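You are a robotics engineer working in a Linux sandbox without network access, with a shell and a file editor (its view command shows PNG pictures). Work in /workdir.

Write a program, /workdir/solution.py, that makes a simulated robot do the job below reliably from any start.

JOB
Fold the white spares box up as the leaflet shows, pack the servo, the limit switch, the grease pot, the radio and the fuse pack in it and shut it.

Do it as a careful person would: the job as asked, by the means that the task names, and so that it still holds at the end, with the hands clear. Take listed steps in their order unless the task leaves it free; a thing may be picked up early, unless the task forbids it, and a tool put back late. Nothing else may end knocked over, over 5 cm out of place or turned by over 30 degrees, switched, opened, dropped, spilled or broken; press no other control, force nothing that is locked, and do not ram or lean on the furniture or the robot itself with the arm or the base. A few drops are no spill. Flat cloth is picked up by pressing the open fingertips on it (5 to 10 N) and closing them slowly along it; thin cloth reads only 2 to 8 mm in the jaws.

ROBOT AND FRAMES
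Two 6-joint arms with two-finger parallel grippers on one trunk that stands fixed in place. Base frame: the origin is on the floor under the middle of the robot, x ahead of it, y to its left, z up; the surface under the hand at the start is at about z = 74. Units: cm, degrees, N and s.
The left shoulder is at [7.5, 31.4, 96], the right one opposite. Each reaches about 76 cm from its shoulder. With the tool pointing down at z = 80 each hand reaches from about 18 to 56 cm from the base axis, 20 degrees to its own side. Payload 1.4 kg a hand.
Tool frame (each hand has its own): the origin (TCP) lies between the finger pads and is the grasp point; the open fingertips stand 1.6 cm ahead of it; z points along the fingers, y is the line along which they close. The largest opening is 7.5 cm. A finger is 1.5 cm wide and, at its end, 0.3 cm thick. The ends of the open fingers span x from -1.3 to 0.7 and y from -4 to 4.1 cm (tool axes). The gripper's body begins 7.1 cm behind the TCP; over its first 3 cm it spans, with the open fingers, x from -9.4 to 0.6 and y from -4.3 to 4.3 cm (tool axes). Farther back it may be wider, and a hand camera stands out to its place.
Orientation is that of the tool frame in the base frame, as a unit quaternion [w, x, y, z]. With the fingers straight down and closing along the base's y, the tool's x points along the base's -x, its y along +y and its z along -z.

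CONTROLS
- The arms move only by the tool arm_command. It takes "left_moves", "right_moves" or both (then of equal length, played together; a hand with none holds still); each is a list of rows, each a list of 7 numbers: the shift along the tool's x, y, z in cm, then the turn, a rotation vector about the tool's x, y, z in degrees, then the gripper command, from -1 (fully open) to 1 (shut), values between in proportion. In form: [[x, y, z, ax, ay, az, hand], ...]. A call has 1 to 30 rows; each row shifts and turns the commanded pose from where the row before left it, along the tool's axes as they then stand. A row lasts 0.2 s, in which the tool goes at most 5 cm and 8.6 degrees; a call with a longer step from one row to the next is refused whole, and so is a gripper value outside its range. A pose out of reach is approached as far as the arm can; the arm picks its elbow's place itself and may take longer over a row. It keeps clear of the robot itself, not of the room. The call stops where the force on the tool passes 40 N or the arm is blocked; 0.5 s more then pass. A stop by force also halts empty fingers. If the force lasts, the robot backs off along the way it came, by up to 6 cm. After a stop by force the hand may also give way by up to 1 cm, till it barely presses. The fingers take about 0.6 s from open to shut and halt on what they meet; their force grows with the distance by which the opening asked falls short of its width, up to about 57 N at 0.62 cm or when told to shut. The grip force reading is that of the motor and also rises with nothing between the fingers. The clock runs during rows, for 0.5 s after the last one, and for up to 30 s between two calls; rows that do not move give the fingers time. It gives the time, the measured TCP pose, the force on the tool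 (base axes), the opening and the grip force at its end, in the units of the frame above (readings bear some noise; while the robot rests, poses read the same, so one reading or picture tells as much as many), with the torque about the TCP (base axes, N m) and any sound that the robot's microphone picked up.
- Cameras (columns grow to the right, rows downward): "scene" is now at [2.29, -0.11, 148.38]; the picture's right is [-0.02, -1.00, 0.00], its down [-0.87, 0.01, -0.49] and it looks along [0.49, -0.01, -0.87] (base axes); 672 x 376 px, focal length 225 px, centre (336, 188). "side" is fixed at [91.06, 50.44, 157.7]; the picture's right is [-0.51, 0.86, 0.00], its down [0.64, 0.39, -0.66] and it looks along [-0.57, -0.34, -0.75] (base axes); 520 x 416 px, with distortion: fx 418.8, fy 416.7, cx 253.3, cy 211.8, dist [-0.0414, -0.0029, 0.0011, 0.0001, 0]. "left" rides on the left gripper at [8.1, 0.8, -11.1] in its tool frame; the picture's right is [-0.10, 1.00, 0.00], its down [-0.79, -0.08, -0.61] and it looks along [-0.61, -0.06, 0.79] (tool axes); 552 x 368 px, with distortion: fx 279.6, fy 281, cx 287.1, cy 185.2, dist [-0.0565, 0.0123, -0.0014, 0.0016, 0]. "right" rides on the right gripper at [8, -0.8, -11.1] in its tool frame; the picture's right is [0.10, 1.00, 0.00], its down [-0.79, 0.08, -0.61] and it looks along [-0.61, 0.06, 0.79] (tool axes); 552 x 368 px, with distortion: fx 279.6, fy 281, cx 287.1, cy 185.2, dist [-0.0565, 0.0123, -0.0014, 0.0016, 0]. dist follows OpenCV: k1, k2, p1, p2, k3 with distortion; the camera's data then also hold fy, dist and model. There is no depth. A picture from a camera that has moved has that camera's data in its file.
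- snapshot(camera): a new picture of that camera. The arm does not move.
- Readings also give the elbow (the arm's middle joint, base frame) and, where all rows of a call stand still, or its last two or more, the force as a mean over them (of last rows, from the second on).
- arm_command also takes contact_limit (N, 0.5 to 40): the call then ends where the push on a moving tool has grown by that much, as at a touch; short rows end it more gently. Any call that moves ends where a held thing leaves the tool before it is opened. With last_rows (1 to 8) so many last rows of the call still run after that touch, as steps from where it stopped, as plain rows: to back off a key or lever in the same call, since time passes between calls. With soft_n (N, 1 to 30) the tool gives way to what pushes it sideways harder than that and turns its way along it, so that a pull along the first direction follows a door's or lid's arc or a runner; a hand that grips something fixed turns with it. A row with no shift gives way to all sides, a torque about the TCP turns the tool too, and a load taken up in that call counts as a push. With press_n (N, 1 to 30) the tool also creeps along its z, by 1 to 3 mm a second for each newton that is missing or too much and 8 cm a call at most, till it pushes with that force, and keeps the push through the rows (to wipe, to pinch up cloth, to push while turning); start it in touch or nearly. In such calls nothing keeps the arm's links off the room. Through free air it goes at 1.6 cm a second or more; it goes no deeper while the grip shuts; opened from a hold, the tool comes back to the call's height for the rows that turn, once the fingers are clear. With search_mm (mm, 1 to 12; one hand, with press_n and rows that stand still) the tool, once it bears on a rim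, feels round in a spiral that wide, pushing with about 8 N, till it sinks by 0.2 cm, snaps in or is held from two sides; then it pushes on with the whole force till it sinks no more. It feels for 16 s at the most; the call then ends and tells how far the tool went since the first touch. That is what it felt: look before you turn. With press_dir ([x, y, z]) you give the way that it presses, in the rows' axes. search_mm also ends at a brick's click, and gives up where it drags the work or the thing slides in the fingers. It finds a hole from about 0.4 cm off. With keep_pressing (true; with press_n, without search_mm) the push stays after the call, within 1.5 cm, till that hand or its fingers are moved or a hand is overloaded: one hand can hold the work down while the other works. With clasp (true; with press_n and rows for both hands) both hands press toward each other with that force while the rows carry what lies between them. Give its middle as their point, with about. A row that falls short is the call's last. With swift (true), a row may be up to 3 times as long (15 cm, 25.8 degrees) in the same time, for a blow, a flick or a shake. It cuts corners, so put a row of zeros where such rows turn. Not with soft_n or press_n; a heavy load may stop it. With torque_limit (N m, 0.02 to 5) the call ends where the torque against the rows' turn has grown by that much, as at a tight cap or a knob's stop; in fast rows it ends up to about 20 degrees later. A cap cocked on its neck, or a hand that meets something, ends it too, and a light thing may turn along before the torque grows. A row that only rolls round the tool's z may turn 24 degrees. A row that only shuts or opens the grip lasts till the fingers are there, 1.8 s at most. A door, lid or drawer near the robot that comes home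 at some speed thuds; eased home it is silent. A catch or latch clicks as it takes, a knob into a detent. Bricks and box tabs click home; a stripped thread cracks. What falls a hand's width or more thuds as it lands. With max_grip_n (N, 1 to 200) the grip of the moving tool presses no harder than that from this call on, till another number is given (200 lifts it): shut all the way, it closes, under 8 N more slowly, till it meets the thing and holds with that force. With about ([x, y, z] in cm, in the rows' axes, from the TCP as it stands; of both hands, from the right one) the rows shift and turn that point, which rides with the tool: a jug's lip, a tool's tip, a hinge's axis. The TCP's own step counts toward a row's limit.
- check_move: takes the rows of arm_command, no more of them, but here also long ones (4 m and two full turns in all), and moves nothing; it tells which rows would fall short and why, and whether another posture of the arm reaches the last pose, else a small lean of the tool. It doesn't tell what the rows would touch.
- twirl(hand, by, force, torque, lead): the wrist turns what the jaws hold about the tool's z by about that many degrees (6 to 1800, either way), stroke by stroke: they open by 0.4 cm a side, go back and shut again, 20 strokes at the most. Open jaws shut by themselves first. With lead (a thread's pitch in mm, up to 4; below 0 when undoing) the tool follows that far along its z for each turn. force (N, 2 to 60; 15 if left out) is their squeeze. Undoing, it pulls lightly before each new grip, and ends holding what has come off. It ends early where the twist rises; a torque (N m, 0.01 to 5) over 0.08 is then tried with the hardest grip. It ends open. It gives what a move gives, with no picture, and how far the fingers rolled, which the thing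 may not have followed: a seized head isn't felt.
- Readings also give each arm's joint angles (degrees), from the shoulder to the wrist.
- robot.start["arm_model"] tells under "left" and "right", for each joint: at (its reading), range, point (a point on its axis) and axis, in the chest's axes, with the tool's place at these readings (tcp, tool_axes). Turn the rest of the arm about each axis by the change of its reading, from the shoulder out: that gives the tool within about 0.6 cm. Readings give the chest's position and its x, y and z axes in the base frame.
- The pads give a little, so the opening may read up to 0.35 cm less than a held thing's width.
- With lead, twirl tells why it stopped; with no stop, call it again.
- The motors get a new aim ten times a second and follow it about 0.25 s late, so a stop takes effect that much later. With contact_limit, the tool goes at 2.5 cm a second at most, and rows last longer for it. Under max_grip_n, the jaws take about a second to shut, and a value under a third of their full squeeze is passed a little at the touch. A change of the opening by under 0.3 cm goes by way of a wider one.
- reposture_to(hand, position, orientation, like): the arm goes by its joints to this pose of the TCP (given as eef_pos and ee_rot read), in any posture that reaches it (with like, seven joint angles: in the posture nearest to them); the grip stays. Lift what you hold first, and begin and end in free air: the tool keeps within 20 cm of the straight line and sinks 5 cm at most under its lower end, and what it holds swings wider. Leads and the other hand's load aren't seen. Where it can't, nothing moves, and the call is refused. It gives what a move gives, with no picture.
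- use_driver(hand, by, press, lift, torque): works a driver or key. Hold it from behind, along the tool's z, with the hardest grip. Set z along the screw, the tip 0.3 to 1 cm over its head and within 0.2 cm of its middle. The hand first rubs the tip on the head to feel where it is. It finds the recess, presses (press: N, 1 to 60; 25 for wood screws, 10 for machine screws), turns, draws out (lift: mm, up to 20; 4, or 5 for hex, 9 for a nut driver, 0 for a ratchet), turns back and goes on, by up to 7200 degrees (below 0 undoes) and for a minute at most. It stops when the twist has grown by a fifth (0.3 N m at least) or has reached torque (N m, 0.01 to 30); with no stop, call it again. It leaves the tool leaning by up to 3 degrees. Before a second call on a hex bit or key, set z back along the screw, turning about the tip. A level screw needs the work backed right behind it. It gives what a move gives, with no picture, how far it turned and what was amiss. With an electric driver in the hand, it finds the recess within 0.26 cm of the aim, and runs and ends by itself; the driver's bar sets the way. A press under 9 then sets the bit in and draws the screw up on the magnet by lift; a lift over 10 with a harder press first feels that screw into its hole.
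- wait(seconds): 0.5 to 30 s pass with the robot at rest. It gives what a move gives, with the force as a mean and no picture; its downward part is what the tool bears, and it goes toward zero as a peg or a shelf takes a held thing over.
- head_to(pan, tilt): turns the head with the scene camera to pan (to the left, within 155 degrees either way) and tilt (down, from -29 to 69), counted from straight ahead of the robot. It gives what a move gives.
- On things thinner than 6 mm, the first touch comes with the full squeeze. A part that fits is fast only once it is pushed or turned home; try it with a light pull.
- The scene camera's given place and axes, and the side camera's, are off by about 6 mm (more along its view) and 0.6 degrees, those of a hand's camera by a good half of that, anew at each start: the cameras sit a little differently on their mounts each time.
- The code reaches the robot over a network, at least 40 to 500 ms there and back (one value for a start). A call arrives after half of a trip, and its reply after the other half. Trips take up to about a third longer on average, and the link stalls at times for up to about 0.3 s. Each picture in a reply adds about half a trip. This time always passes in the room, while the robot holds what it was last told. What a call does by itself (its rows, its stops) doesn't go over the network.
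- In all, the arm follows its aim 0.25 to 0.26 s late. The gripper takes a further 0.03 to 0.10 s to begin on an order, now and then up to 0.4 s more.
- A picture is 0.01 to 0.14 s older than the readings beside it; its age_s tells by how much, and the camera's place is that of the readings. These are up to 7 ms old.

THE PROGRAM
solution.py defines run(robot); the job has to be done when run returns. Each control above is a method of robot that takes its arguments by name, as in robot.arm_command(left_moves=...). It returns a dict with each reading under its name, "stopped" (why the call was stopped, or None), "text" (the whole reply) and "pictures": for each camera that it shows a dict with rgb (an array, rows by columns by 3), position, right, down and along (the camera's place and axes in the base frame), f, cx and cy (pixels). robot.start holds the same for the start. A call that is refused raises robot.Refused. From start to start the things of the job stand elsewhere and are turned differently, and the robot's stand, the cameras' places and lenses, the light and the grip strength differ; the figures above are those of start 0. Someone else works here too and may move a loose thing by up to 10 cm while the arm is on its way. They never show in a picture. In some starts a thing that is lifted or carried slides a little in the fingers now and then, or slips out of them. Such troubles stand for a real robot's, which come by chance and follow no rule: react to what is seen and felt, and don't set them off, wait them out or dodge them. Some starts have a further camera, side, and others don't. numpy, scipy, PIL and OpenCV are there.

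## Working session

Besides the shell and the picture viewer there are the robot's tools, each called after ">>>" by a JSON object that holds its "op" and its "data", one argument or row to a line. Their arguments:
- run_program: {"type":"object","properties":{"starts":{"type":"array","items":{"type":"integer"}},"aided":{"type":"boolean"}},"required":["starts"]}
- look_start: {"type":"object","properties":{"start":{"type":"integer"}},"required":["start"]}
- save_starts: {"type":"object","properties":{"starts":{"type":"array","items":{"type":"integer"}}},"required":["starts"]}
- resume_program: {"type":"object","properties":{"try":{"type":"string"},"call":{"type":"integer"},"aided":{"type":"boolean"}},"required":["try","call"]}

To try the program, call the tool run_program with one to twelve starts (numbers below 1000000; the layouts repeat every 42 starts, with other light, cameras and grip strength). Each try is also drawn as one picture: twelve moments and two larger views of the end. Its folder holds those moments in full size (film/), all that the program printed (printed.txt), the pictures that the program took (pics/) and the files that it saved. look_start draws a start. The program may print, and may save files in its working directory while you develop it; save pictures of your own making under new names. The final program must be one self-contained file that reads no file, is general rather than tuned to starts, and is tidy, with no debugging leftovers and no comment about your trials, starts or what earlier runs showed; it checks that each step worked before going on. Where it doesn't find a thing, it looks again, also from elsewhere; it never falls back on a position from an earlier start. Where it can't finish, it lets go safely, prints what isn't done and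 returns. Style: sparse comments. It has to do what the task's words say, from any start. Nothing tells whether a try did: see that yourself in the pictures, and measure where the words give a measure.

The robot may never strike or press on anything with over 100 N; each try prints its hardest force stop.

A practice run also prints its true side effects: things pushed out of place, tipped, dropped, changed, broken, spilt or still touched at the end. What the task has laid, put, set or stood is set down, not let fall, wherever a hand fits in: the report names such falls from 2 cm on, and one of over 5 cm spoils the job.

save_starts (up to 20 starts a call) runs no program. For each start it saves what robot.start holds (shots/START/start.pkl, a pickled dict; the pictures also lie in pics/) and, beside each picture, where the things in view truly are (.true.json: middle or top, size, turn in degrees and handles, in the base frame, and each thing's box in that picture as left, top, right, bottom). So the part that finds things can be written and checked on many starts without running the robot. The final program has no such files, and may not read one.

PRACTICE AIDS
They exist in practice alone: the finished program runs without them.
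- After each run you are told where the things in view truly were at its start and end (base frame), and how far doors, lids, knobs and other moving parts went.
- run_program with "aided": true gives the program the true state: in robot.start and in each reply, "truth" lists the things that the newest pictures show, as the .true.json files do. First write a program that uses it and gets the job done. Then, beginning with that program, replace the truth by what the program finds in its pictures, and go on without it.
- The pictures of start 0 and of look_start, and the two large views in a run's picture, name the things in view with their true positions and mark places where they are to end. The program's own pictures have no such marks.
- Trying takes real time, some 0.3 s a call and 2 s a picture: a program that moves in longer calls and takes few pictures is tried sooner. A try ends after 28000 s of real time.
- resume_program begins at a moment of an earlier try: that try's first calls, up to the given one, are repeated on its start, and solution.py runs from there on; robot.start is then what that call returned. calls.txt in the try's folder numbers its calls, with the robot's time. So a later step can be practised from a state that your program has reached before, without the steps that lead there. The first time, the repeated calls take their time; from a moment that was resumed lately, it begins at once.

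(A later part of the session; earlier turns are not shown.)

```bash
cd /workdir && cat src/job.py src/motion.py
```

```text
EARS = {'back ear-': (158, 88), 'back ear+': (158, 88), 'front ear-': (142, 75), 'front ear+': (142, 75)}  # bent to, rests at


class Job(Closer):
    tucked = False

    def stages(self):
        return [('find the blank and the parts', self.take_in), ('fold up the side walls', self.fold_sides),
                ('fold in the ears', self.fold_ears), ('fold up the front wall and tuck it in', self.fold_front),
                ('fold up the wings and the flap', self.fold_lid), ('pack the parts', self.pack_parts),
                ('raise the back wall', self.fold_back), ('shut the lid', self.shut_lid)]

    def take_in(self):
        self.survey()
        self.loose = {name: self.spot(name) for name in PARTS}
        self.claim_space()

    def raise_flaps(self, flaps):
        """Folds up each flap, given with how far to bend it and where it may rest; those in reach come first."""
        while flaps:
            name = self.easiest({name: [sweeping_ways(name, self.angles)] for name in flaps})
            self.raise_flap(name, *flaps.pop(name))

    def fold_sides(self):
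        self.raise_flaps({'side+': (142, 74), 'side-': (142, 74)})

    def ear_steps(self, name, arm):
        """One hand turns the ear, while the other one holds the card down well away from it."""
        end = 'front' if arm is self.front_arm() else 'back'
        depths = (20.5, 22) if name.startswith(end) else (36, 38)
        return ear_ways(arm, name, self.angles, EARS[name][0]), holding_ways(self.other(arm), end, depths)

    def fold_ears(self):
        front, back = self.front_arm(), self.back_arm()
        goes = []
        for _ in range(14):
            names = [name for name, (_, enough) in EARS.items() if self.angles[name] < enough - 2.5 * min(goes.count(name), 4)]
            if not names:
                return
            jobs = [(name, back) for name in names if 'back' in name] + [(name, front) for name in names]
            options = {job: self.ear_steps(*job) for job in jobs}
            job = self.easiest(options)
            self.fold_ear(job[0], *self.choose(*options[job]))
            goes.append(job[0])
        raise Trouble('the ears did not fold in')

    def fold_front(self):
        arm = self.front_arm()
        holds, tucks = holding_ways(self.other(arm), 'front', (22, 24.5)), tucking_ways(arm)
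        for _ in range(13):
            front, roll, lifts = self.angles['front'], self.angles['roll'], lifting_ways(arm, self.angles)
            if self.tucked:
                self.seat_top(self.choose(seating_ways(arm)))
                self.release(arm)
                self.look(arm)
                return
            if front < 8 and roll < 15:
                self.raise_flap('roll', 0, 15, later=[holds, lifts, tucks])
            elif front + roll < 115 and (front < 30 or roll < 46):
                self.lift_front(*self.choose(lifts, holds, later=[tucks]))
            else:
                self.tucked = self.tuck_roll(*self.choose(tucks, holds))
        raise Trouble('the tabs of the front wall did not click in')

    def fold_lid(self):
        self.raise_flaps({'wing+': (167, 89), 'wing-': (167, 89), 'flap': (122, 55)})

    def pack_parts(self):
        for _ in range(2):
            for name in PARTS:
                if name not in self.packed or leeway(name, self.packed[name], self.angles) < -0.1:
                    self.packed.pop(name, None)
                    self.pack(name)

    def fold_back(self):
        front, back = self.front_arm(), self.back_arm()
        if self.slope() < 8:
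            self.raise_flaps({name: (167, 86) for name in ('wing+', 'wing-') if self.angles[name] < 84})
        for _ in range(5):
            if self.slope() > 30:
                return
            low = self.slope() < 8
            ways = hoisting_ways(back, self.angles) if low else raising_ways(back, self.angles)
            later = [raising_ways(back, self.angles), closing_ways(back, {'back': 40, 'lid': 0}), guiding_ways(front, self.angles)]
            way, hold = self.choose(ways, seating_ways(front), later=later)
            self.seat_top(hold)
            (self.hoist if low else self.raise_back)(way)
            self.park(back)
            self.release(front)
            self.park()
            self.look(changed={'back': (0, 40 if low else 80), 'lid': (-10, 30)})
        raise Trouble('the back wall did not come up')

    def parts_in_sight(self):
        picture = self.picture()
        return sum(sight_part(picture, name, (self.B @ P)[:3, 3], 4, 0.3)[0] > 0.45 for name, P in self.packed.items())

    def look_at_lid(self):
        """Finds the lid's slope. Near the end of its way, a fit for each slope tells shut from ajar."""
        self.angles.update(back=80, lid=30)
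        self.park()
        self.take(self.robot.wait(seconds=10))
        covered = self.parts_in_sight() < 2
        views = self.look(changed={'back': (30, 90), 'lid': (0, 95 if covered else 55)}).views
        if covered and self.slope() > 140:
            fits = []
            for slope in (150, 156, 160, 164, 168, 172, 180):
                angles = {**self.angles, 'back': 88, 'lid': slope - 88, 'flap': 88, 'wing+': 90, 'wing-': 90}
                fits.append(max((Fit(views, B, angles, slide=1, reaches=(4, 3, 2))
                                 for B in [self.B] + slid_poses(views, self.B, angles, 1.5, 5, None)), key=lambda f: f.merit))
            self.angles.update(back=88, lid=max(fits, key=Fit.share).angles['lid'])

    def shut_lid(self):
        ajar = False
        for _ in range(6):
            guides = guiding_ways(self.front_arm(), self.angles)
            if ajar:
                self.press_home(self.choose(guides))
            else:
                self.angles['lid'] = min(self.angles['lid'], 50)
                self.tuck_flap(*self.choose(closing_ways(self.back_arm(), self.angles), guides))
            self.look_at_lid()
            if self.slope() > 174:
                return
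            ajar = self.slope() > 162 and not ajar
        raise Trouble('the lid did not stay shut')

    def withdraw(self):
        """Lets go of whatever the hands hold, and takes them away."""
        for arm in self.arms:
            arm.busy = False
            if self.parked(arm):
                continue
            arm.start_afresh()
            if arm.squeeze > 10 and arm.width > 1.4:
                self.go(arm, shift(0, 0, TABLE + 1.5 - arm.now[2, 3]) @ arm.goal, speed=2.5, contact_limit=12)
            self.jaws(arm, min(arm.width + 2, OPEN), max_grip_n=200)
            self.go(arm, shift(0, 0, 6) @ arm.goal, speed=5)
        self.park()

    def regain(self):
        """After a setback, finds the box and the loose parts anew."""
        self.withdraw()
        if self.bounds is not None:
            self.look(slide=3)
            for name in PARTS:
                if name not in self.packed:
                    self.note_part(name, self.spot(name))


def run(robot):
    job = Job(robot)
    stages, setbacks = job.stages(), []
    while len(setbacks) < 4:
        try:
            if setbacks:
                job.regain()
            while stages:
                stages[0][1]()
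                del stages[0]
            print('The box is folded, packed and shut.')
            return
        except (Trouble, robot.Refused) as trouble:
            setbacks.append(trouble)
            print(f'Setback: {trouble}.')
    print('Not done:', '; '.join(text for text, _ in stages))
    try:
        job.withdraw()
    except (Trouble, robot.Refused):
        print('The hands could not be taken to their resting places.')


TIP = vec(0.2, 0, 1.52)
OPEN = 7.5
STIFFNESS = vec(470, 620, 450, 60, 24, 21)  # of the joints, in N cm a degree


def hand_pieces(width):
    """The corners of the hand's convex pieces in the tool frame: two fingers, body, camera and wrist."""
    w = width / 2
    finger = [(0.6, w, 1.6), (-0.3, w + 0.3, 1.6), (0.6, w + 1, -1.4), (-3.2, w + 0.6, -1.4), (-8.5, w + 1.6, -5.5),
              (0.6, w + 1.6, -5.5), (0.6, w, -7), (-8.5, w, -7)]
    halves = [[(-9.4, 5.2, -7.1), (0.6, 5.2, -7.1), (-9.4, 5.2, -10), (0.6, 5.2, -10), (-8, 3, -14), (-0.8, 3, -14)],
              [(0.6, 1.5, -12), (6, 2.6, -9), (10.3, 2.6, -10), (9, 2.6, -14)],
              [(-8, 3, -14), (-0.8, 3, -14), (-8, 4, -27), (-0.8, 4, -27)]]
    mirror = vec(1, -1, 1)
    return [np.array(finger), finger * mirror] + [np.r_[half, half * mirror] for half in halves]


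def hand_points(width):
    return np.concatenate(hand_pieces(width))


@functools.lru_cache(None)
def hand_cloud(width):
    """Points all over the hand, and which of them belong to the fingers."""
    clouds = []
    for corners in hand_pieces(width):
        P = np.concatenate([np.linspace(a, b, int(np.linalg.norm(b - a)) + 2) for a, b in itertools.combinations(corners, 2)])
        P = np.r_[corners, P]
        clouds.append(np.r_[corners, P[np.unique(np.floor(P / 2), axis=0, return_index=True)[1]]])
    cloud = np.concatenate(clouds)
    return cloud, np.arange(len(cloud)) < len(clouds[0]) + len(clouds[1])


def spread(poses, points):
    """The points carried by each of an array of poses."""
    return points @ np.swapaxes(poses[..., :3, :3], -1, -2) + poses[..., None, :3, 3]


def hand_pose(frame, tip, side, roll=0.0, pitch=0.0, twist=0.0, at=TIP):
    """A tool pose in some frame: the jaws close along its x and the camera is toward side times its y.

    roll leans the hand's body toward -x and pitch leans it toward the camera; twist turns it all about the upright.
    """
    R = rot((0, 0, twist)) @ rot((0, -roll, 0)) @ rot((-side * pitch, 0, 0)) @ rot((0, 0, 90 * side)) @ rot((180, 0, 0))
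    return frame @ pose(R, np.asarray(tip, float) - R @ at)


def reading(reply, hand):
    w, x, y, z = reply[hand + '_ee_rot']
    return pose(Rotation.from_quat([x, y, z, w]).as_matrix(), reply[hand + '_eef_pos'])


class Arm:
    """One arm. goal and now are true poses; aim and read are what the robot takes them for."""

    def __init__(self, hand, start):
        self.hand = hand
        self.side = 1 if hand == 'left' else -1
        self.chain = Chain(start['arm_model'][hand], pose(np.array(start['chest axes']).T, start['chest position']))
        self.offsets = np.zeros(6)
        self.mount_error = np.eye(4)
        self.update(start)
        self.start_afresh()
        self.opening = OPEN
        self.busy = False
        self.missed = []

    def update(self, reply):
        self.read = reading(reply, self.hand)
        self.joints = reply[self.hand + '_joint angles']
        self.q = np.array(self.joints)[self.chain.used]
        self.width = reply[self.hand + '_width']
        self.squeeze = reply[self.hand + '_gripper_force']
        self.force = np.array(reply[self.hand + '_wrist_force'])

    def start_afresh(self):
        self.aim, self.goal, self.trim, self.load = self.read, self.now, np.zeros(3), np.zeros(2)
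        self.unsure = True

    def correction(self, q, offsets):
        return self.chain.forward(q + offsets) @ inv(self.chain.forward(q))

    @property
    def now(self):
        return self.correction(self.q, self.offsets) @ self.read

    def command(self):
        """The aim that brings the hand to its goal while the two fingertips bear down with their load."""
        q = self.chain.inverse(self.goal)[0]
        _, points, axes = self.chain.frames(q)
        tips = apply(self.goal, TIP + np.outer((-1, 1), (0, self.opening / 2, 0)))
        torque = sum((np.cross(tip - points, (0, 0, load)) * axes).sum(1) for tip, load in zip(tips, self.load))
        return shift(*self.trim) @ self.correction(q, -self.offsets - torque / STIFFNESS) @ self.goal

    def rows(self, track):
        rows = []
        for self.goal, self.opening, self.load in track:
            step = inv(self.aim) @ self.command()
            move, turn = step[:3, 3], unrot(step[:3, :3])
            move = move * min(1, 4.95 / (np.linalg.norm(move) + 1e-9))
            turn = turn * min(1, 8.55 / (np.linalg.norm(turn) + 1e-9))
            self.aim = self.aim @ pose(rot(turn), move)
            rows.append([float(x) for x in (*move, *turn, np.clip(1 - 2 * self.opening / OPEN, -1, 1))])
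        return rows

    def balls(self):
        """Balls (x, y, z, radius) that fill the arm from shoulder to wrist."""
        joints = self.chain.frames(self.q + self.offsets)[1][1:5]
        return [(*p, 4.5) for a, b in zip(joints, joints[1:]) for p in np.linspace(a, b, 12)]

    def body_gap(self, poses, width=OPEN):
        """For each pose, how far the hand stays from the trunk and from its own shoulder."""
        P = spread(poses, hand_points(width))
        trunk = np.maximum(P[..., 0] - 16.5, P[..., 2] - 93).min(-1)
        return np.minimum(trunk, (np.linalg.norm(P[..., :2] - self.chain.points[0, :2], axis=-1) - 11).min(-1))

    def room(self, poses, width=OPEN, bend=0):
        """For each pose, the degrees left to a joint's limit or the elbow's least bend; below 0 where the hand can't go."""
        q, room = self.chain.inverse(poses)
        q = q - self.offsets
        room = np.minimum(room, np.minimum(self.chain.hi[3] - q[..., 3], q[..., 2] - self.chain.straight - bend))
        for T in self.missed:
            alike = (poses[..., :3, :3] * T[:3, :3]).sum((-1, -2)) > 1 + 2 * cos(20)
            room = np.where(alike & (np.linalg.norm(poses[..., :2, 3] - T[:2, 3], axis=-1) < 3), np.minimum(room, -1), room)
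        return np.minimum(room, 4 * self.body_gap(poses, width))

    def raised(self, T, height):
        """The pose lifted till all of the hand is above height; drawn in or tipped outward where the arm needs that."""
        inward = unit(np.r_[self.chain.points[0, :2] - T[:2, 3], 0])
        best, least = None, np.inf
        for back, tip in itertools.product(range(0, 13, 2), range(0, 49, 4)):
            if back + tip / 4 < least:
                U = shift(*back * inward) @ turn_about(T[:3, 3], tip * np.cross((0, 0, 1), inward)) @ T
                U = shift(0, 0, max(0, TABLE + height - apply(U, hand_points(OPEN))[:, 2].min())) @ U
                room = self.room(np.array([blend(T, U, 0.5), U]))
                cost = back + tip / 4 + 10 * np.maximum((1, 2.9) - room, 0).sum()
                if cost < least:
                    best, least = U, cost
        return best


class Rig:
    """Both arms and the cameras."""

    def __init__(self, robot):
        self.robot = robot
        self.arms = [Arm(h, robot.start) for h in HANDS]
        self.scene_error = np.eye(4)
        self.heard = ''
        self.force_stops = 0

    def other(self, arm):
        return self.arms[self.arms[0] is arm]

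    def take(self, reply):
        for arm in self.arms:
            arm.update(reply)
        self.heard += reply.get('heard') or ''
        return reply

    def play(self, tracks, carrying=False, **options):
        """Runs lists of (true pose, opening, load), one entry a row. Returns why it ended early, or None."""
        n = max(len(t) for t in tracks.values())
        tracks = {arm: t + [t[-1]] * (n - len(t)) for arm, t in tracks.items()}
        first, repeats = 0, 2
        while first < n:
            moves = {arm.hand + '_moves': arm.rows(track[first:first + 30]) for arm, track in tracks.items()}
            reply = self.take(self.robot.arm_command(**moves, **options))
            trouble = reply['stopped']
            self.force_stops += 'force' in (trouble or '')
            for arm in self.arms:
                short = [line for line in reply['text'].split('\n') if line.startswith(arm.hand + ' hand')]
                if reply['stopped'] or short and (np.array(apart(arm.aim, arm.read)) > (2, 5)).any():
                    arm.start_afresh()
                    trouble = trouble or short[0]
                arm.unsure |= bool(short)
            lost = re.search(r'row (\d+).*held thing left', trouble or '')
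            if trouble and (carrying or not lost):
                return trouble
            repeats -= bool(lost)
            first += int(lost.group(1)) - (repeats >= 0) if lost else 30
        return None

    def track(self, arm, goals, speed, width=None, rest=0, load=None):
        """Rows through the goals at speed cm a second, the opening going evenly to each (pose, opening)."""
        rows, A, w = [], arm.goal, arm.opening if width is None else width
        for goal in goals:
            B, w1 = goal if isinstance(goal, tuple) else (goal, w)
            cm, degrees = apart(A, B)
            n = max(1, int(np.ceil(max(5 * cm / speed, degrees / min(7.5, speed)) - 0.05)))
            rows += [(blend(A, B, i / n), w + (w1 - w) * i / n) for i in range(1, n + 1)]
            A, w = B, w1
        rows += [(A, w)] * rest
        loads = np.linspace(arm.load, arm.load if load is None else load, len(rows) + 1)[1:]
        return [(*row, share) for row, share in zip(rows, loads)]

    def go(self, arm, *goals, speed=10.0, width=None, rest=0, load=None, **options):
        return self.play({arm: self.track(arm, goals, speed, width, rest, load)}, **options)

    def jaws(self, arm, width, rest=3, **options):
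        return self.go(arm, width=width, rest=rest, **options)

    def settle(self, arm, within=0.12):
        """Trims the aim till the hand stands where it was sent."""
        gain, last = 0.9, np.zeros(3)
        for _ in range(3):
            miss = apply(arm.goal, TIP) - apply(arm.now, TIP)
            if np.abs(miss).max() < within:
                break
            gain, last = gain * (0.45 if miss @ last < -0.4 * last @ last else 1), miss
            arm.trim = np.clip(arm.trim + gain * miss, -1.2, 1.2)
            self.go(arm, rest=1)

    def press(self, arm, load, gap=0.0):
        """Lowers the hand by the gap that is left, and makes its two fingertips bear down with these forces."""
        stopped = gap and self.go(arm, shift(0, 0, -gap - 0.15) @ arm.goal, speed=2.5)
        deeper = 0.02 * (sum(load) - max(arm.load.sum(), arm.force[2]))
        stopped = stopped or self.go(arm, shift(0, 0, -deeper) @ arm.goal, load=np.array(load, float), rest=3)
        for _ in range(3):
            if stopped or abs(self.sinking(arm)) < 0.14:
                break
            stopped = self.go(arm, shift(0, 0, -self.sinking(arm)) @ arm.goal, speed=2.5)
        return stopped

    def sinking(self, arm):
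        """How much deeper a hand has to go to bear down with its load."""
        return float(np.clip((arm.load.sum() - arm.force[2]) / 22, -0.3, 0.3))

    def route(self, arm, goal, height, width):
        """Rows up to where all of the hand is above height, over by the joints and round the trunk, and down to the goal."""
        for extra in (0, 2, 4, 7):
            A, B = arm.raised(arm.goal, height + extra), arm.raised(goal, height + extra)
            qa, qb = arm.chain.inverse(np.array([A, B]))[0]
            n = int(np.ceil(max(apart(A, B)[0] / 1.5, np.abs(qb - qa).max() / 3, 1)))
            way = [arm.chain.forward(qa + (qb - qa) * i / n) for i in range(1, n + 1)]
            if min(apply(T, hand_points(OPEN))[:, 2].min() for T in way) > TABLE + height - 1:
                break
        bow = np.interp(np.arange(1, n + 1) / n, (0, 0.25, 0.75, 1), (0, 1, 1, 0))
        for out in range(0, min(n // 3, 12) + 1, 2):
            bowed = np.array([shift(out * share, 0, 0) @ T for share, T in zip(bow, way)])
            if arm.body_gap(bowed).min() > min(0.5, *arm.body_gap(np.array([A, B])) - 0.3):
                break
        kept, way = [A], bowed
        for T, after in zip(way, way[1:]):
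            cm, degrees = apart(kept[-1], after)
            if cm > 4.2 or degrees > 7.5:
                kept.append(T)
        rows = self.track(arm, [A], 14)
        n = int(np.ceil(apart(B, goal)[0] / 2.2)) + 1
        way = kept[1:] + [blend(B, goal, 1 - (1 - i / n) ** 1.6) for i in range(n + 1)]
        return rows + [(T, arm.opening if width is None else width, np.zeros(2)) for T in way]

    def pin_aim(self, arm, goal=None):
        """Rows are steps from the commanded pose; after a stop this makes that pose known again, here or at a near goal."""
        arm.start_afresh()
        if goal is not None:
            arm.goal = goal
            arm.aim = arm.command()
        x, y, z, w = map(float, Rotation.from_matrix(arm.aim[:3, :3]).as_quat())
        try:
            self.take(self.robot.reposture_to(hand=arm.hand, position=arm.aim[:3, 3].tolist(), orientation=[w, x, y, z],
                                              like=list(arm.joints)))
            arm.unsure = False
        except self.robot.Refused:
            arm.start_afresh()

    def travel(self, goals, height, width=None):
        """Takes each arm to its goal over everything that is lower than height."""
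        for _ in range(3):
            for arm in goals:
                arm.trim = np.zeros(3)
                if arm.unsure:
                    self.pin_aim(arm)
            self.play({arm: self.route(arm, goal, height, width) for arm, goal in goals.items()})
            for arm, goal in goals.items():
                if arm.unsure and (np.array(apart(arm.now, goal)) < (5, 12)).all():
                    self.pin_aim(arm, goal)
            goals = {arm: goal for arm, goal in goals.items() if (np.array(apart(arm.now, goal)) > (1.8, 5)).any()}
            if not goals:
                return
            for arm in goals:
                arm.start_afresh()
        for arm, goal in goals.items():
            arm.missed.append(goal)
        raise Trouble('a hand did not get where it was sent')

    def picture(self, arm=None):
        """A picture from an arm's camera or else from the head's, with its pose corrected."""
        name = arm.hand if arm else 'scene'
        picture = Picture(self.robot.snapshot(camera=name)['pictures'][name])
        if arm:
            picture.T = arm.correction(arm.q, arm.offsets) @ picture.given @ arm.mount_error
        else:
            picture.T = picture.given @ self.scene_error
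        picture.balls = [ball for other in self.arms if other is not arm for ball in other.balls()]
        return picture
```

```bash
cd /workdir && cat src/lid.py; cat exp/h.py; cat exp/full.py; ls runs | tail -30; cat sq.py
```

```text
def lid_pose(back, lid):
    return panel_poses({'back': back, 'lid': lid})[NAMES.index('lid')]


def behind(poses, width, v):
    """Whether a hand stays on the lid's side of v, which leaves the other hand room at the front wall."""
    return spread(np.array(poses), hand_points(width))[..., 1].min() > v


def hoisting_ways(arm, angles):
    """The hand takes a wing, leaning back, and turns with the lid and the back wall as it raises them."""
    ways, start = [], lid_pose(angles['back'], angles['lid'])
    for (c, s), v, side, lean, most in itertools.product(SIDES.items(), (21, 24, 27), (1, -1), (0, 15, 28, 38), (48, 56)):
        tilt = about_crease(hinge_frame('wing' + c), angles['wing' + c] - 90)
        grip = tilt @ hand_pose(np.eye(4), (s * 8.2, v, 2.3), side, 0, lean * side)
        poses = [start @ grip] + [lid_pose(a, 0) @ grip for a in np.linspace(0, most, 5)[1:]] + [shift(0, 0, 3) @ start @ grip]
        if behind(poses, 3.0, 2):
            ways.append(Way((56 - most) / 3, poses, 3.0, ['wing' + c], only=arm, fixed=[0, -1], most=most, grip=grip))
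    return ways


def fingertip_path(angles, slopes, leans, reaches):
    """The lid's poses at these slopes, and the (x, z) from the back crease of a fingertip that pushes it."""
    backs = np.interp(slopes, (slopes[0], max(98, slopes[0] + 25)), (angles['back'], 90))
    lids = np.array([lid_pose(b, a - b) for a, b in zip(slopes, backs)])
    along = np.radians(np.maximum(slopes, 90 - leans))
    out, off = np.c_[np.cos(along), np.sin(along)], np.c_[np.sin(along), -np.cos(along)]
    ends = spread(lids, vec(0, 31.35, 0)[None])[:, 0, 1:] - (9.15, 0)
    return lids, ends - reaches[:, None] * out + np.interp(slopes + leans, (90, 120, 190), (0.6, 0.3, 0.15))[:, None] * off


def pushing_way(cost, arm, poses, widths, slopes, lids):
    """A way along these poses, begun from behind the lid, if no more than a fingertip touches the lid."""
    for T, width, lid, slope in zip(poses, widths, lids, slopes):
        cloud, finger = hand_cloud(round(width, 1))
        Q = apply(inv(lid) @ T, cloud)
        if slope < 120 and (np.maximum(-Q[:, 2], np.abs(Q[:, 1] - 22.7) - 8.7) < np.where(finger, -0.7, 1)).any():
            return []
    run_up = max(apply(lids[0], (0, 31.35, 0))[1] - apply(poses[0], TIP)[1], 1) + 2.5
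    entry = shift(0, run_up, 0) @ poses[0]
    return [Way(cost, [shift(0, 0, 6) @ entry, entry, *poses], 0.0, NAMES, only=arm, fixed=[0, 1], slopes=slopes, widths=widths,
                run_up=run_up)]


def raising_ways(arm, angles):
    """Shut jaws go under the lid's end and follow it up, till the back wall stands."""
    start = angles['back'] + angles['lid'] - 2
    slopes = np.linspace(start, 104, int((104 - start) / 6) + 2)
    ways = []
    for lean in (40, 27, 15):
        lids, tips = fingertip_path(angles, slopes, np.full(len(slopes), lean), np.interp(slopes, (start + 10, 120), (2.2, 6)))
        for twist, side, u in itertools.product((-90, -45, 0, 45), (1, -1), (-3, 0, 3)):
            poses = [pose(rot((-lean, 0, 0)), (u, x + 9.15, z)) @ hand_pose(np.eye(4), (0, 0, 0), side, twist=twist) for x, z in tips]
            ways += pushing_way(abs(u) / 3 + (40 - lean) / 20, arm, poses, 0 * slopes, slopes, lids) if behind(poses, 0.0, 2) else []
    return ways


def following_tips(angles, lean):
    """One fingertip follows the lid over and slides toward its hinge; the other one opens out to stand behind the back wall."""
    start = angles['back'] + angles['lid'] - 2
    slopes = np.r_[np.linspace(start, 158, int((158 - start) / 6) + 2), 164, 170, 178]
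    leans = np.interp(slopes, (80, 125), (lean, 33))
    lids, tips = fingertip_path(angles, slopes, leans, np.interp(slopes, (50, 90, 118, 158), (2.2, 4.5, 12, 11.3)))
    others = tips + np.interp(slopes, (90, 118), (0.01, 6.9))[:, None] * np.c_[cos(leans), -sin(leans)]
    others[slopes >= 158] = 0.3, 3.7
    return slopes, lids, tips, others


def backing_tips(angles, lean):
    """Where the lid's crease is slack, shut jaws push the back wall itself upright, then open out over its top."""
    backs = np.linspace(min(angles['back'], 80) - 3, 90, int((90 - angles['back']) / 8) + 3)
    shut = 4.9 * np.c_[cos(backs), sin(backs)] + np.c_[np.interp(backs, (20, 60, 90), (-0.15, 0, 0.3)), 0 * backs - 0.9]
    shut = np.r_[shut, [(0.3, 4.9), (-0.3, 5.55)]]
    slopes = np.r_[np.minimum(backs + angles['lid'], 140), 141, 142, 143, 146, 151]
    lids = [lid_pose(b, slope - b) for b, slope in zip(np.r_[backs, [90] * 5], slopes)]
    tips = np.r_[shut, [(-0.8, 5.9), (-1.4, 6.15), (-3.3, 6.9)]]
    leans = np.linspace(lean, 38, len(shut))
    others = np.r_[shut + 0.01 * np.c_[cos(leans), -sin(leans)], [(0.55, 5.05), (0.5, 4), (0.3, 3.7)]]
    ending = (values[-4:] for values in following_tips({'back': 40, 'lid': 0}, lean))
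    return [np.concatenate(parts) for parts in zip((slopes, lids, tips, others), ending)]


def closing_ways(arm, angles):
    H, ways = hinge_frame('back'), []
    for path, leans in ((backing_tips, (40, 48, 56)), (following_tips, (40, 27, 15)))[int(angles['lid'] < 30):]:
        for lean in leans:
            slopes, lids, tips, others = path(angles, lean)
            for y, side, pitch in itertools.product((-3, 0, 3), (1, -1), (-12, 0, 12, 24)):
                poses, widths = zip(*[jaw_pose(H, a, b, y, side, pitch) for a, b in zip(tips, others)])
                ways += pushing_way(abs(y) / 2 + abs(pitch) / 12 + abs(40 - lean) / 20, arm, poses, widths, slopes, lids)
        if ways:
            break
    return ways


def guiding_ways(arm, angles):
    """Shut jaws stand against the outside of the front wall, then bend the flap in over it, then bear on the lid."""
    H = hinge_frame('front')
    flaps = [panel_poses({'back': 90, 'lid': slope - 90, 'flap': flap})[NAMES.index('flap')]
             for slope, flap in ((158, min(angles['flap'], 85)), (159, 112), (170, 110))]
    face = [apply(inv(H) @ T, (0, 33.65, -0.25))[[0, 2]] for T in flaps]
    tips = [(2.4, 8), (2.4, 3.8), (0.4, 3.8), (3.2, face[0][1] + 0.6), *face, (0.6, 7), (0, 10), (-2.6, 9), (-2.6, 5.2)]
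    ways = []
    for y, side, pitch, lean in itertools.product((-2, 0, 2), (1, -1), (-12, 0, 12, 24), (42, 34)):
        poses = [hand_pose(H, (x, y, z), side, -lean, pitch) for x, z in tips]
        ways.append(Way(abs(y) / 2 + abs(pitch) / 12 + (42 - lean) / 6, poses, 0.0, NAMES, only=arm))
    return ways


class Closer(Packer):
    def slope(self):
        return self.angles['back'] + self.angles['lid']

    def hoist(self, way):
        """Raises the lid by a wing, so that it comes to rest off the table."""
        arm = way.arm
        self.approach(arm, self.B @ way.poses[0], 3, 3.0)
        self.jaws(arm, 0, rest=4, max_grip_n=200)
        arc = [self.B @ lid_pose(a, 0) @ way.grip for a in np.linspace(0, way.most, 9)]
        self.go(arm, *arc[1:], speed=6)
        self.take(self.robot.wait(seconds=6))
        self.go(arm, *arc[:2:-1], speed=6)
        self.jaws(arm, 2.5, rest=2)
        self.go(arm, arm.goal @ shift(0, 0, -4))
        self.angles['back'] = 20

    def push(self, way, last):
        """Goes behind the lid and pushes it to this slope. Tells whether it gave way."""
        arm, poses = way.arm, self.B @ way.poses
        self.travel({arm: poses[0]}, self.height(), way.widths[0])
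        self.go(arm, poses[1], speed=8)
        self.settle(arm, 0.2)
        goals = [(T, width) for T, width, slope in zip(poses[2:], way.widths, way.slopes) if slope <= last]
        for k in range(0, len(goals), 2):
            if self.go(arm, *goals[k:k + 2], speed=5) or apart(arm.now, arm.goal)[0] > 2.2:
                return False
        return True

    def back_off(self, way, slope):
        """Lets the lid come back to about this slope, and takes the hand away behind it."""
        arm, poses = way.arm, self.B @ way.poses[2:]
        reached = np.argmin([apart(T, arm.goal)[0] for T in poses])
        first = min(np.searchsorted(way.slopes, slope), reached)
        self.go(arm, *list(zip(poses, way.widths))[first:reached + 1][::-1], speed=7)
        self.go(arm, self.B @ shift(0, way.run_up + 1.5, 0) @ inv(self.B) @ arm.goal)

    def raise_back(self, way):
        self.push(way, 104)
        self.take(self.robot.wait(seconds=8))
        self.back_off(way, 36)
        self.angles['back'] = 60

    def bear_on_lid(self, guide):
        self.go(guide.arm, self.B @ guide.poses[10], speed=3)
        self.press(guide.arm, (2.5, 2.5))
        self.take(self.robot.wait(seconds=10))

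    def press_home(self, guide):
        """Presses down a lid whose flap is in, but not all the way."""
        self.hover(guide.arm, shift(0, 0, 2) @ self.B @ guide.poses[9], 0.0)
        self.bear_on_lid(guide)
        self.lift_off(guide.arm, 6)

    def tuck_flap(self, push, guide):
        """Brings the lid over and its flap in behind the front wall, and presses it home."""
        back, front, poses = push.arm, guide.arm, self.B @ guide.poses
        self.hover(front, poses[0], 0.0)
        self.go(front, poses[1], speed=6)
        self.settle(front, 0.2)
        self.go(front, poses[2], speed=3)
        self.settle(front)
        if not self.push(push, 158):
            self.back_off(push, 80)
            self.go(front, poses[1], poses[0], speed=8)
            return
        self.settle(back, 0.2)
        self.go(front, poses[1], poses[0], poses[3], speed=8)
        self.settle(front, 0.2)
        self.go(front, poses[4], poses[5], speed=3)
        for arm in (front, back, front):
            self.settle(arm, 0.2)
        down = list(zip(self.B @ push.poses[-3:], push.widths[-3:]))
        self.play({back: self.track(back, down[:2], 3), front: self.track(front, [poses[6]], 2.5)})
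        self.go(back, down[2], speed=3)
        for _ in range(3):
            if (back.now - back.goal)[2, 3] > 0.5 and back.force[2] > 9:
                self.take(self.robot.wait(seconds=4))
        self.go(front, *poses[7:10], speed=7)
        self.bear_on_lid(guide)
        self.go(back, self.B @ shift(0, 2.5, 6) @ inv(self.B) @ back.goal)
        self.lift_off(front, 6)
        self.go(front, self.B @ shift(0, -7, 2) @ inv(self.B) @ front.goal)


import pickle, json, time, os
np.set_printoptions(precision=2, suppress=True, linewidth=200)
SHORT={'lid flap':'flap','back wall':'back','front wall':'front','inner wall':'inner','wall top':'top','left side':'side-','right side':'side+','left back ear':'back ear-','right back ear':'back ear+','left front ear':'front ear-','right front ear':'front ear+','left lid wing':'wing-','right lid wing':'wing+','lid':'lid'}
_log=open('log.txt','w')
_t0=time.time()
def print(*a):
    _log.write(' '.join(str(x) for x in a).replace('np.float64','')+'\n'); _log.flush()
class Spy:
    def __init__(s,robot): s._r=robot; s.start=robot.start; s.Refused=robot.Refused; s.calls=0; s.T={}; s.last=robot.start; s.eat(robot.start)
    def eat(s,r):
        s.last=r; s.fresh=set(); s.time=r.get('time',getattr(s,'__dict__').get('time',0))
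        for t in r.get('truth') or []:
            n=t['name']
            if n=='white spares box': s.T['box']=(t['centre'],t['yaw'],t['tilt']); s.fresh.add('box')
            elif n.startswith('white spares box ') and 'now' in t: s.T[SHORT[n[17:]]]=t['now']; s.fresh.add(SHORT[n[17:]])
            else: s.T[n]=t
        if 'top' in s.T and 'inner' in s.T:
            s.T['roll']=s.T['top']+s.T['inner']
            if {'top','inner'}&s.fresh: s.fresh.add('roll')
    def __getattr__(s,n):
        f=getattr(s._r,n)
        def call(**k):
            r=f(**k); s.calls+=1; s.eat(r)
            if n=='arm_command':
                short=[l for l in r['text'].split('\n') if l.startswith(('left hand','right hand'))]
                odd=[l for l in r['text'].split('\n') if 'sound' in l.lower() or 'click' in l.lower() or 'thud' in l.lower() or 'heard' in l.lower()]
                if odd: print('   ♪',s.calls,odd)
                if r['stopped'] or short: print('   !!',s.calls,str(r['stopped'])[:110],short and short[0][:200])
            return r
        return call
def _note(self,arm):
    return ','.join(f"{self.robot.T.get(n,-99):.0f}" for n in self.watch)+f"/{arm.squeeze:.0f}/{arm.width:.2f}/{arm.force[2]:.0f}"
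Bench.note=_note; Bench.watch=()
def tv(j,*names): return ','.join(f"{j.robot.T.get(n,-99):.0f}"+('' if n in j.robot.fresh else '?') for n in names or j.watch)
def report(j,tag='',fit=None):
    T=j.robot.T; s=f"[{j.robot.calls} {time.time()-_t0:.0f}r] {tag} B=({j.B[0,3]:.1f},{j.B[1,3]:.1f},{yaw_of(j.B):.1f})"
    if 'box' in T: s+=f" true({T['box'][0][0]},{T['box'][0][1]},{T['box'][1]:.0f}"+(f" z{T['box'][0][2]} tilt{T['box'][2]})" if T['box'][2] else ')')
    s+=' '+' '.join(f"{n}={a:.0f}/{tv(j,n)}" for n,a in j.angles.items() if abs(a)>2 or abs(T.get(n,0))>2)
    print(s+(f' share {fit.share():.2f}' if fit else ''))
def save(j,tag,quiet=False):
    d={k:v for k,v in j.__dict__.items() if k not in('robot','arms')}
    pickle.dump((d,[{**a.__dict__,'chain':a.chain.__dict__} for a in j.arms],j.robot.T),open(f'ck_{tag}.pkl','wb')); quiet or print('checkpoint',tag,'call',j.robot.calls)
def restore(cls,robot,path,calls=0):
    d,arms,T=pickle.load(open('/workdir/'+path,'rb')); j=cls.__new__(cls); j.heard=''; j.__dict__.update(d); j.robot=Spy(robot); j.robot.calls=calls; j.arms=[]
    for a in arms: x=Arm.__new__(Arm); x.load=np.zeros(2); x.unsure=True; x.missed=[]; x.__dict__.update(a); x.chain=Chain.__new__(Chain); x.chain.__dict__.update(a['chain']); j.arms.append(x)
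    j.robot.T={**T,**j.robot.T}; return j
def snap(j,*cams):
    for c in cams: j.robot.snapshot(camera=c)
ITEMS=['servo','limit switch','grease pot','radio','fuse pack']
def cheat(j):
    j.loose={n:planar(*j.robot.T[n]['centre'][:2],j.robot.T[n]['yaw'],TABLE) for n in ITEMS if n in j.robot.T}; j.claim_space()
    for a in j.arms: a.busy=False
def _seen(j,views,changed,slide):
    pickle.dump(dict(views=[(v.picture.__dict__,v.doubt) for v in views],B=j.B,angles=j.angles,changed=changed,slide=slide,T=dict(j.robot.T),fresh=set(j.robot.fresh)),open(f'look_{j.robot.calls:03d}.pkl','wb'))
Bench.seen=_seen
class Stop(Exception): pass
def check(j,tag,fit):
    report(j,tag,fit); T=j.robot.T
    bad=[n for n,a in j.angles.items() if n in j.robot.fresh and abs(a-T[n])>9]
    if bad or fit.share()<0.5: raise Stop(str(bad))
def guarded(f):
    def run(robot):
        try: f(robot)
        except (Stop,Trouble) as e: print('STOP',type(e).__name__,e)
    return run

def sync(j):
    """after a resume: take the state from the truth"""
    for a in j.arms:
        a.update(j.robot.last); d=apart(a.aim,a.read); print('aim-read',a.hand,np.array(d))
        if d[0]>1.5 or d[1]>3: a.start_afresh()
    fresh=set()
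    for c in ('scene','left','right'): j.robot.snapshot(camera=c); fresh|=j.robot.fresh
    T=j.robot.T; j.angles={n:float(T.get(n,0)) if n in fresh else j.angles.get(n,0.0) for n in HINGES}
    j.B=planar(T['box'][0][0]-0.9,T['box'][0][1],T['box'][1],TABLE)
    j.look(slide=2.5)
_look=Bench.look
def _look2(j,*a,**k):
    f=_look(j,*a,**k); report(j,'look '+' '.join(x.hand for x in a)+' '+','.join(k.get('changed') or ()),f); return f
Bench.look=_look2

KNOWN=('time','left_','right_','chest','head pan','left joints','right joints')
def sounds(j): return [l for l in j.robot.last['text'].split('\n') if not l.startswith(KNOWN)]
import sys
_trace=open('trace.txt','w')
_take=Rig.take
def _take2(j,reply):
    before=[a.read for a in j.arms]; widths=[a.width for a in j.arms]
    _take(j,reply)
    f=sys._getframe(1); names=[]
    while f and len(names)<2:
        if f.f_code.co_name not in ('play','go','jaws','<lambda>','run'): names.append(f.f_code.co_name)
        f=f.f_back
    s=f"{j.robot.calls} {'<'.join(names)[:22]:22s} {tv(j)}"
    for a,b,w in zip(j.arms,before,widths):
        if apart(a.read,b)[0]>0.02 or abs(a.width-w)>0.02 or abs(a.force[2])>7:
            F=getattr(j,'frame',None); F=(j.B if j.B is not None else np.eye(4))@(np.eye(4) if F is None else F)
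            p=apply(inv(F)@a.now,TIP); e=p-apply(inv(F)@a.goal,TIP)
            s+=f" |{a.hand[0]} p{p[0]:.1f},{p[1]:.1f},{p[2]:.2f} e{e[0]:.1f},{e[1]:.1f},{e[2]:.1f} w{a.width:.2f} g{a.squeeze:.0f} F"+','.join(f'{x:.0f}' for x in a.force@F[:3,:3])
    _trace.write(s+(' STOP' if reply.get('stopped') else '')+' '+(reply.get('heard') or '')+'\n'); _trace.flush()
    return reply
Rig.take=_take2

def truly(j,n):
    t=j.robot.T.get(n)
    if not t: return ''
    p=apply(inv(j.B),t['centre']); return f"true {t['centre']} yaw {t['yaw']} tilt {t.get('tilt')} box({p[0]:.1f},{p[1]:.1f})"
_close=Packer.close_look
def _close2(j,arm,name,P):
    m,Q=sight_part(j.picture(arm),name,P[:3,3],12,0.15)
    print(f"[{j.robot.calls}] close {arm.hand} {name} merit {m:.2f} ({Q[0,3]:.1f},{Q[1,3]:.1f},{yaw_of(Q):.0f}) exp ({P[0,3]:.1f},{P[1,3]:.1f},{yaw_of(P):.0f})",truly(j,name))
    return Q if m>0.55 else None
Packer.close_look=_close2
_eat=Spy.eat
def _eat2(s,r):
    old={n:(s.T[n][0] if n=='box' else s.T[n]['centre']) for n in ITEMS+['box'] if n in s.T}
    _eat(s,r)
    for n,p in old.items():
        q=s.T[n][0] if n=='box' else s.T[n]['centre']
        d=np.linalg.norm(np.subtract(p,q))
        if d>2.5 and s.__dict__.get('doing') not in (n,'slide'): print('   MOVED',s.calls,n,p,q)
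Spy.eat=_eat2
def _wrap(name,f):
    g=getattr(Job,name)
    def h(j,*a,**k):
        f(j,*a,**k); return g(j,*a,**k)
    setattr(Job,name,h)
def _w(j,*names,frame=None,doing=None): j.watch=names; j.frame=frame; j.robot.doing=doing
def _sweep(j,way,most):
    n=way.touches[0]; _w(j,*((n,) if n!='roll' else ('top','inner')),frame=way.H)
    print(f'[{j.robot.calls}] sweep {n} {way.arm.hand} at {way.angle:.0f} side {way.side} pitch {way.pitch} top {way.top} spot {way.H[:2,3]}')
_wrap('sweep',_sweep)
_wrap('slide_box',lambda j,g:(_w(j,doing='slide'),print(f'[{j.robot.calls}] slide to ({g[0,3]:.1f},{g[1,3]:.1f},{yaw_of(g):.0f})')))
_wrap('fold_ear',lambda j,n,w,h:(_w(j,n,'side'+n[-1]),print(f'[{j.robot.calls}] ear {n} {w.arm.hand}')))
_wrap('lift_front',lambda j,w,h:(_w(j,'front','top','inner','front ear+','front ear-',frame=hinge_frame('front')),print(f'[{j.robot.calls}] lift front')))
_wrap('tuck_roll',lambda j,w,h:(_w(j,'front','top','inner','front ear+','front ear-',frame=hinge_frame('front')),print(f'[{j.robot.calls}] tuck')))
_wrap('seat_top',lambda j,w:(_w(j,'front','top','inner'),print(f'[{j.robot.calls}] seat')))
_wrap('shift_part',lambda j,n,p,m:print(f'NOTE shift {n[:5]} {m[0]:.0f},{m[1]:.0f}'))
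_wrap('grasp',lambda j,n,p:(_w(j,doing=n),print(f'[{j.robot.calls}] grasp {n} {p.arm.hand} {p.kind}')))
_wrap('unblock',lambda j,n:print('NOTE unblock'))
_wrap('press_home',lambda j,n:print('NOTE press_home'))
_cp=Job.check_parts
def _cp2(j):
    old=dict(j.loose); _cp(j)
    for n in old:
        if apart(old[n],j.loose[n])[0]>0.01: print('NOTE refreshed',n,old[n][:2,3],j.loose[n][:2,3],truly(j,n)[:28])
Job.check_parts=_cp2
for _n in ('hoist','raise_back','tuck_flap'):
    _wrap(_n,lambda j,*a,_n=_n:(_w(j,'top','back','lid','flap','wing+','wing-','back ear+','back ear-',frame=hinge_frame('back') if _n=='tuck_flap' else None),print(f'[{j.robot.calls}] {_n}')))
class Abort(Exception): pass
_tuck=Job.tuck_flap
def _tuck2(j,push,guide):
    print('NOTE path','B' if len(push.widths)>8 and 1.4<push.widths[-7]<1.8 else 'A','cost',round(push.cost,1))
    if not SABOTAGE or j.__dict__.get('sabotaged') or int(abs(j.robot.start['left_eef_pos'][1])*100+0.5)%3==0: return _tuck(j,push,guide)
    j.sabotaged=True; go=j.go; last=j.B@push.poses[-1]
    def go2(arm,*goals,**k):
        if arm is push.arm and len(goals)==1 and isinstance(goals[0],tuple) and np.allclose(goals[0][0],last): raise Abort()
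        return go(arm,*goals,**k)
    j.go=go2
    try: _tuck(j,push,guide)
    except Abort:
        print('NOTE sabotage',tv(j)); j.take(j.robot.wait(seconds=12)); poses=j.B@guide.poses
        go(guide.arm,poses[3],speed=6); j.back_off(push,80); go(guide.arm,poses[0],speed=8)
    del j.go
Job.tuck_flap=_tuck2
SABOTAGE=False
_look3=Bench.look
def _look4(j,*a,**k):
    f=_look3(j,*a,**k); save(j,str(j.robot.calls),True); return f
Bench.look=_look4
RESUME=None; UNTIL=8
def run(robot):
    global _t0
    if RESUME:
        def far(r): return sum(apart(a['read'],reading(robot.start,a['hand']))[0] for a in pickle.load(open(f'/workdir/runs/{r[0]}/ck_{r[1]}.pkl','rb'))[1])
        r=min(RESUME,key=far); print('resume',r,far(r),time.strftime('%H:%M:%S'))
        j=restore(Job,robot,f'runs/{r[0]}/ck_{r[1]}.pkl',r[1])
        for a in j.arms: a.update(j.robot.last)
        globals().get('before',lambda j:None)(j)
    else: j=Job(Spy(robot)); j.stage=0
    try:
        for text,stage in j.stages()[j.stage:UNTIL]:
            stage(); j.stage+=1; print('==== DONE',j.stage,text,j.robot.calls,time.strftime('%H:%M'),'cpu',round(time.process_time())); save(j,str(j.robot.calls),True)
            if j.stage==1: report(j,'survey'); print('edge',j.edge,{n:(P[:2,3],truly(j,n)[:28]) for n,P in j.loose.items()})
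    except (Trouble,robot.Refused) as e:
        print('STOP',e); snap(j,'scene','left','right')
        try: j.withdraw()
        except Trouble as e: print('STOP2',e)
080_start92
080_start93
080_start95
080_start97
081_start1014
081_start1017
081_start1018
081_start1022
081_start1024
081_start1025
081_start1026
081_start1029
081_start1034
081_start1037
081_start1038
081_start1041
082_start30
082_start9
083_start1053
083_start1059
083_start1060
083_start1061
083_start1070
083_start1080
083_start1082
083_start1084
083_start1087
083_start1088
083_start1089
083_start1090
import sys,glob,os
from PIL import Image, ImageDraw
d='runs/'+sys.argv[1]+'/'; a,b=int(sys.argv[2]),int(sys.argv[3]); cam=sys.argv[4] if len(sys.argv)>4 else 'scene'
box=tuple(map(int,sys.argv[5].split(','))) if len(sys.argv)>5 else (190,110,470,285)
fs=[f for f in sorted(glob.glob(d+'pics/*.png'),key=lambda f:int(os.path.basename(f).split('_')[0])) if a<=int(os.path.basename(f).split('_')[0])<=b and (cam=='all' or cam in f or cam=='hand' and ('left' in f or 'right' in f))]
print([os.path.basename(f)[:-4] for f in fs])
if len(fs)>20: fs=[fs[round(i*(len(fs)-1)/19)] for i in range(20)]
W=Image.new('RGB',(4*400,250*((len(fs)+3)//4)))
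for i,f in enumerate(fs):
    m=Image.open(f); m=(m.crop(box) if 'scene' in f else m).resize((400,250),Image.LANCZOS); ImageDraw.Draw(m).text((3,3),os.path.basename(f),fill='red'); W.paste(m,(400*(i%4),250*(i//4)))
W.save('v/a.png')
```

```bash
cd /workdir && cat runs/083_start1059/printed.txt | tail -20; sed -n '975,1035p' runs/083_start1059/calls.txt | cut -c1-220; python3 sq.py 083_start1059 975 1035 all 150,20,520,250
```

```text
Setback: the limit switch is out of reach.
Setback: the limit switch is out of reach.
Setback: the limit switch is out of reach.
Setback: the limit switch is out of reach.
Not done: pack the parts; raise the back wall; shut the lid
975 2029.4 s arm_command
976 2030.6 s arm_command
977 2031.7 s arm_command
978 2032.8 s arm_command
979 2034.2 s arm_command
980 2035.5 s arm_command
981 2037.3 s arm_command
982 2039.5 s arm_command
983 2041.0 s arm_command
984 2041.4 s snapshot
985 2042.1 s snapshot
986 2043.0 s snapshot
987 2051.5 s arm_command
988 2051.9 s snapshot
989 2053.8 s arm_command
990 2054.9 s arm_command
991 2056.0 s arm_command
992 2057.1 s arm_command
993 2058.8 s arm_command
994 2063.6 s arm_command
995 2066.1 s arm_command
996 2067.6 s arm_command
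997 2071.7 s arm_command
998 2072.1 s snapshot
999 2080.6 s arm_command
1000 2081.1 s snapshot
1001 2086.9 s arm_command
1002 2088.6 s arm_command
1003 2089.8 s arm_command
1004 2091.7 s arm_command
1005 2093.6 s arm_command
1006 2094.8 s arm_command
1007 2096.3 s arm_command
1008 2097.8 s arm_command
1009 2098.2 s snapshot
1010 2098.9 s snapshot
1011 2103.9 s arm_command
1012 2106.1 s arm_command
1013 2107.2 s reposture_to
1014 2111.9 s arm_command
1015 2112.3 s snapshot
1016 2113.3 s snapshot
1017 2114.5 s snapshot
1018 2115.7 s snapshot
1019 2116.9 s snapshot
1020 2119.6 s snapshot
1021 2120.6 s snapshot
1022 2121.7 s snapshot
1023 2122.7 s snapshot
1024 2123.9 s snapshot
1025 2127.3 s snapshot
1026 2128.4 s snapshot
1027 2129.6 s snapshot
1028 2130.9 s snapshot
1029 2132.1 s snapshot
['984_left', '985_scene', '1002_left', '1003_scene', '1007_right', '1013_right', '1014_scene', '1027_right', '1028_scene', '1029_right', '1031_right']
```

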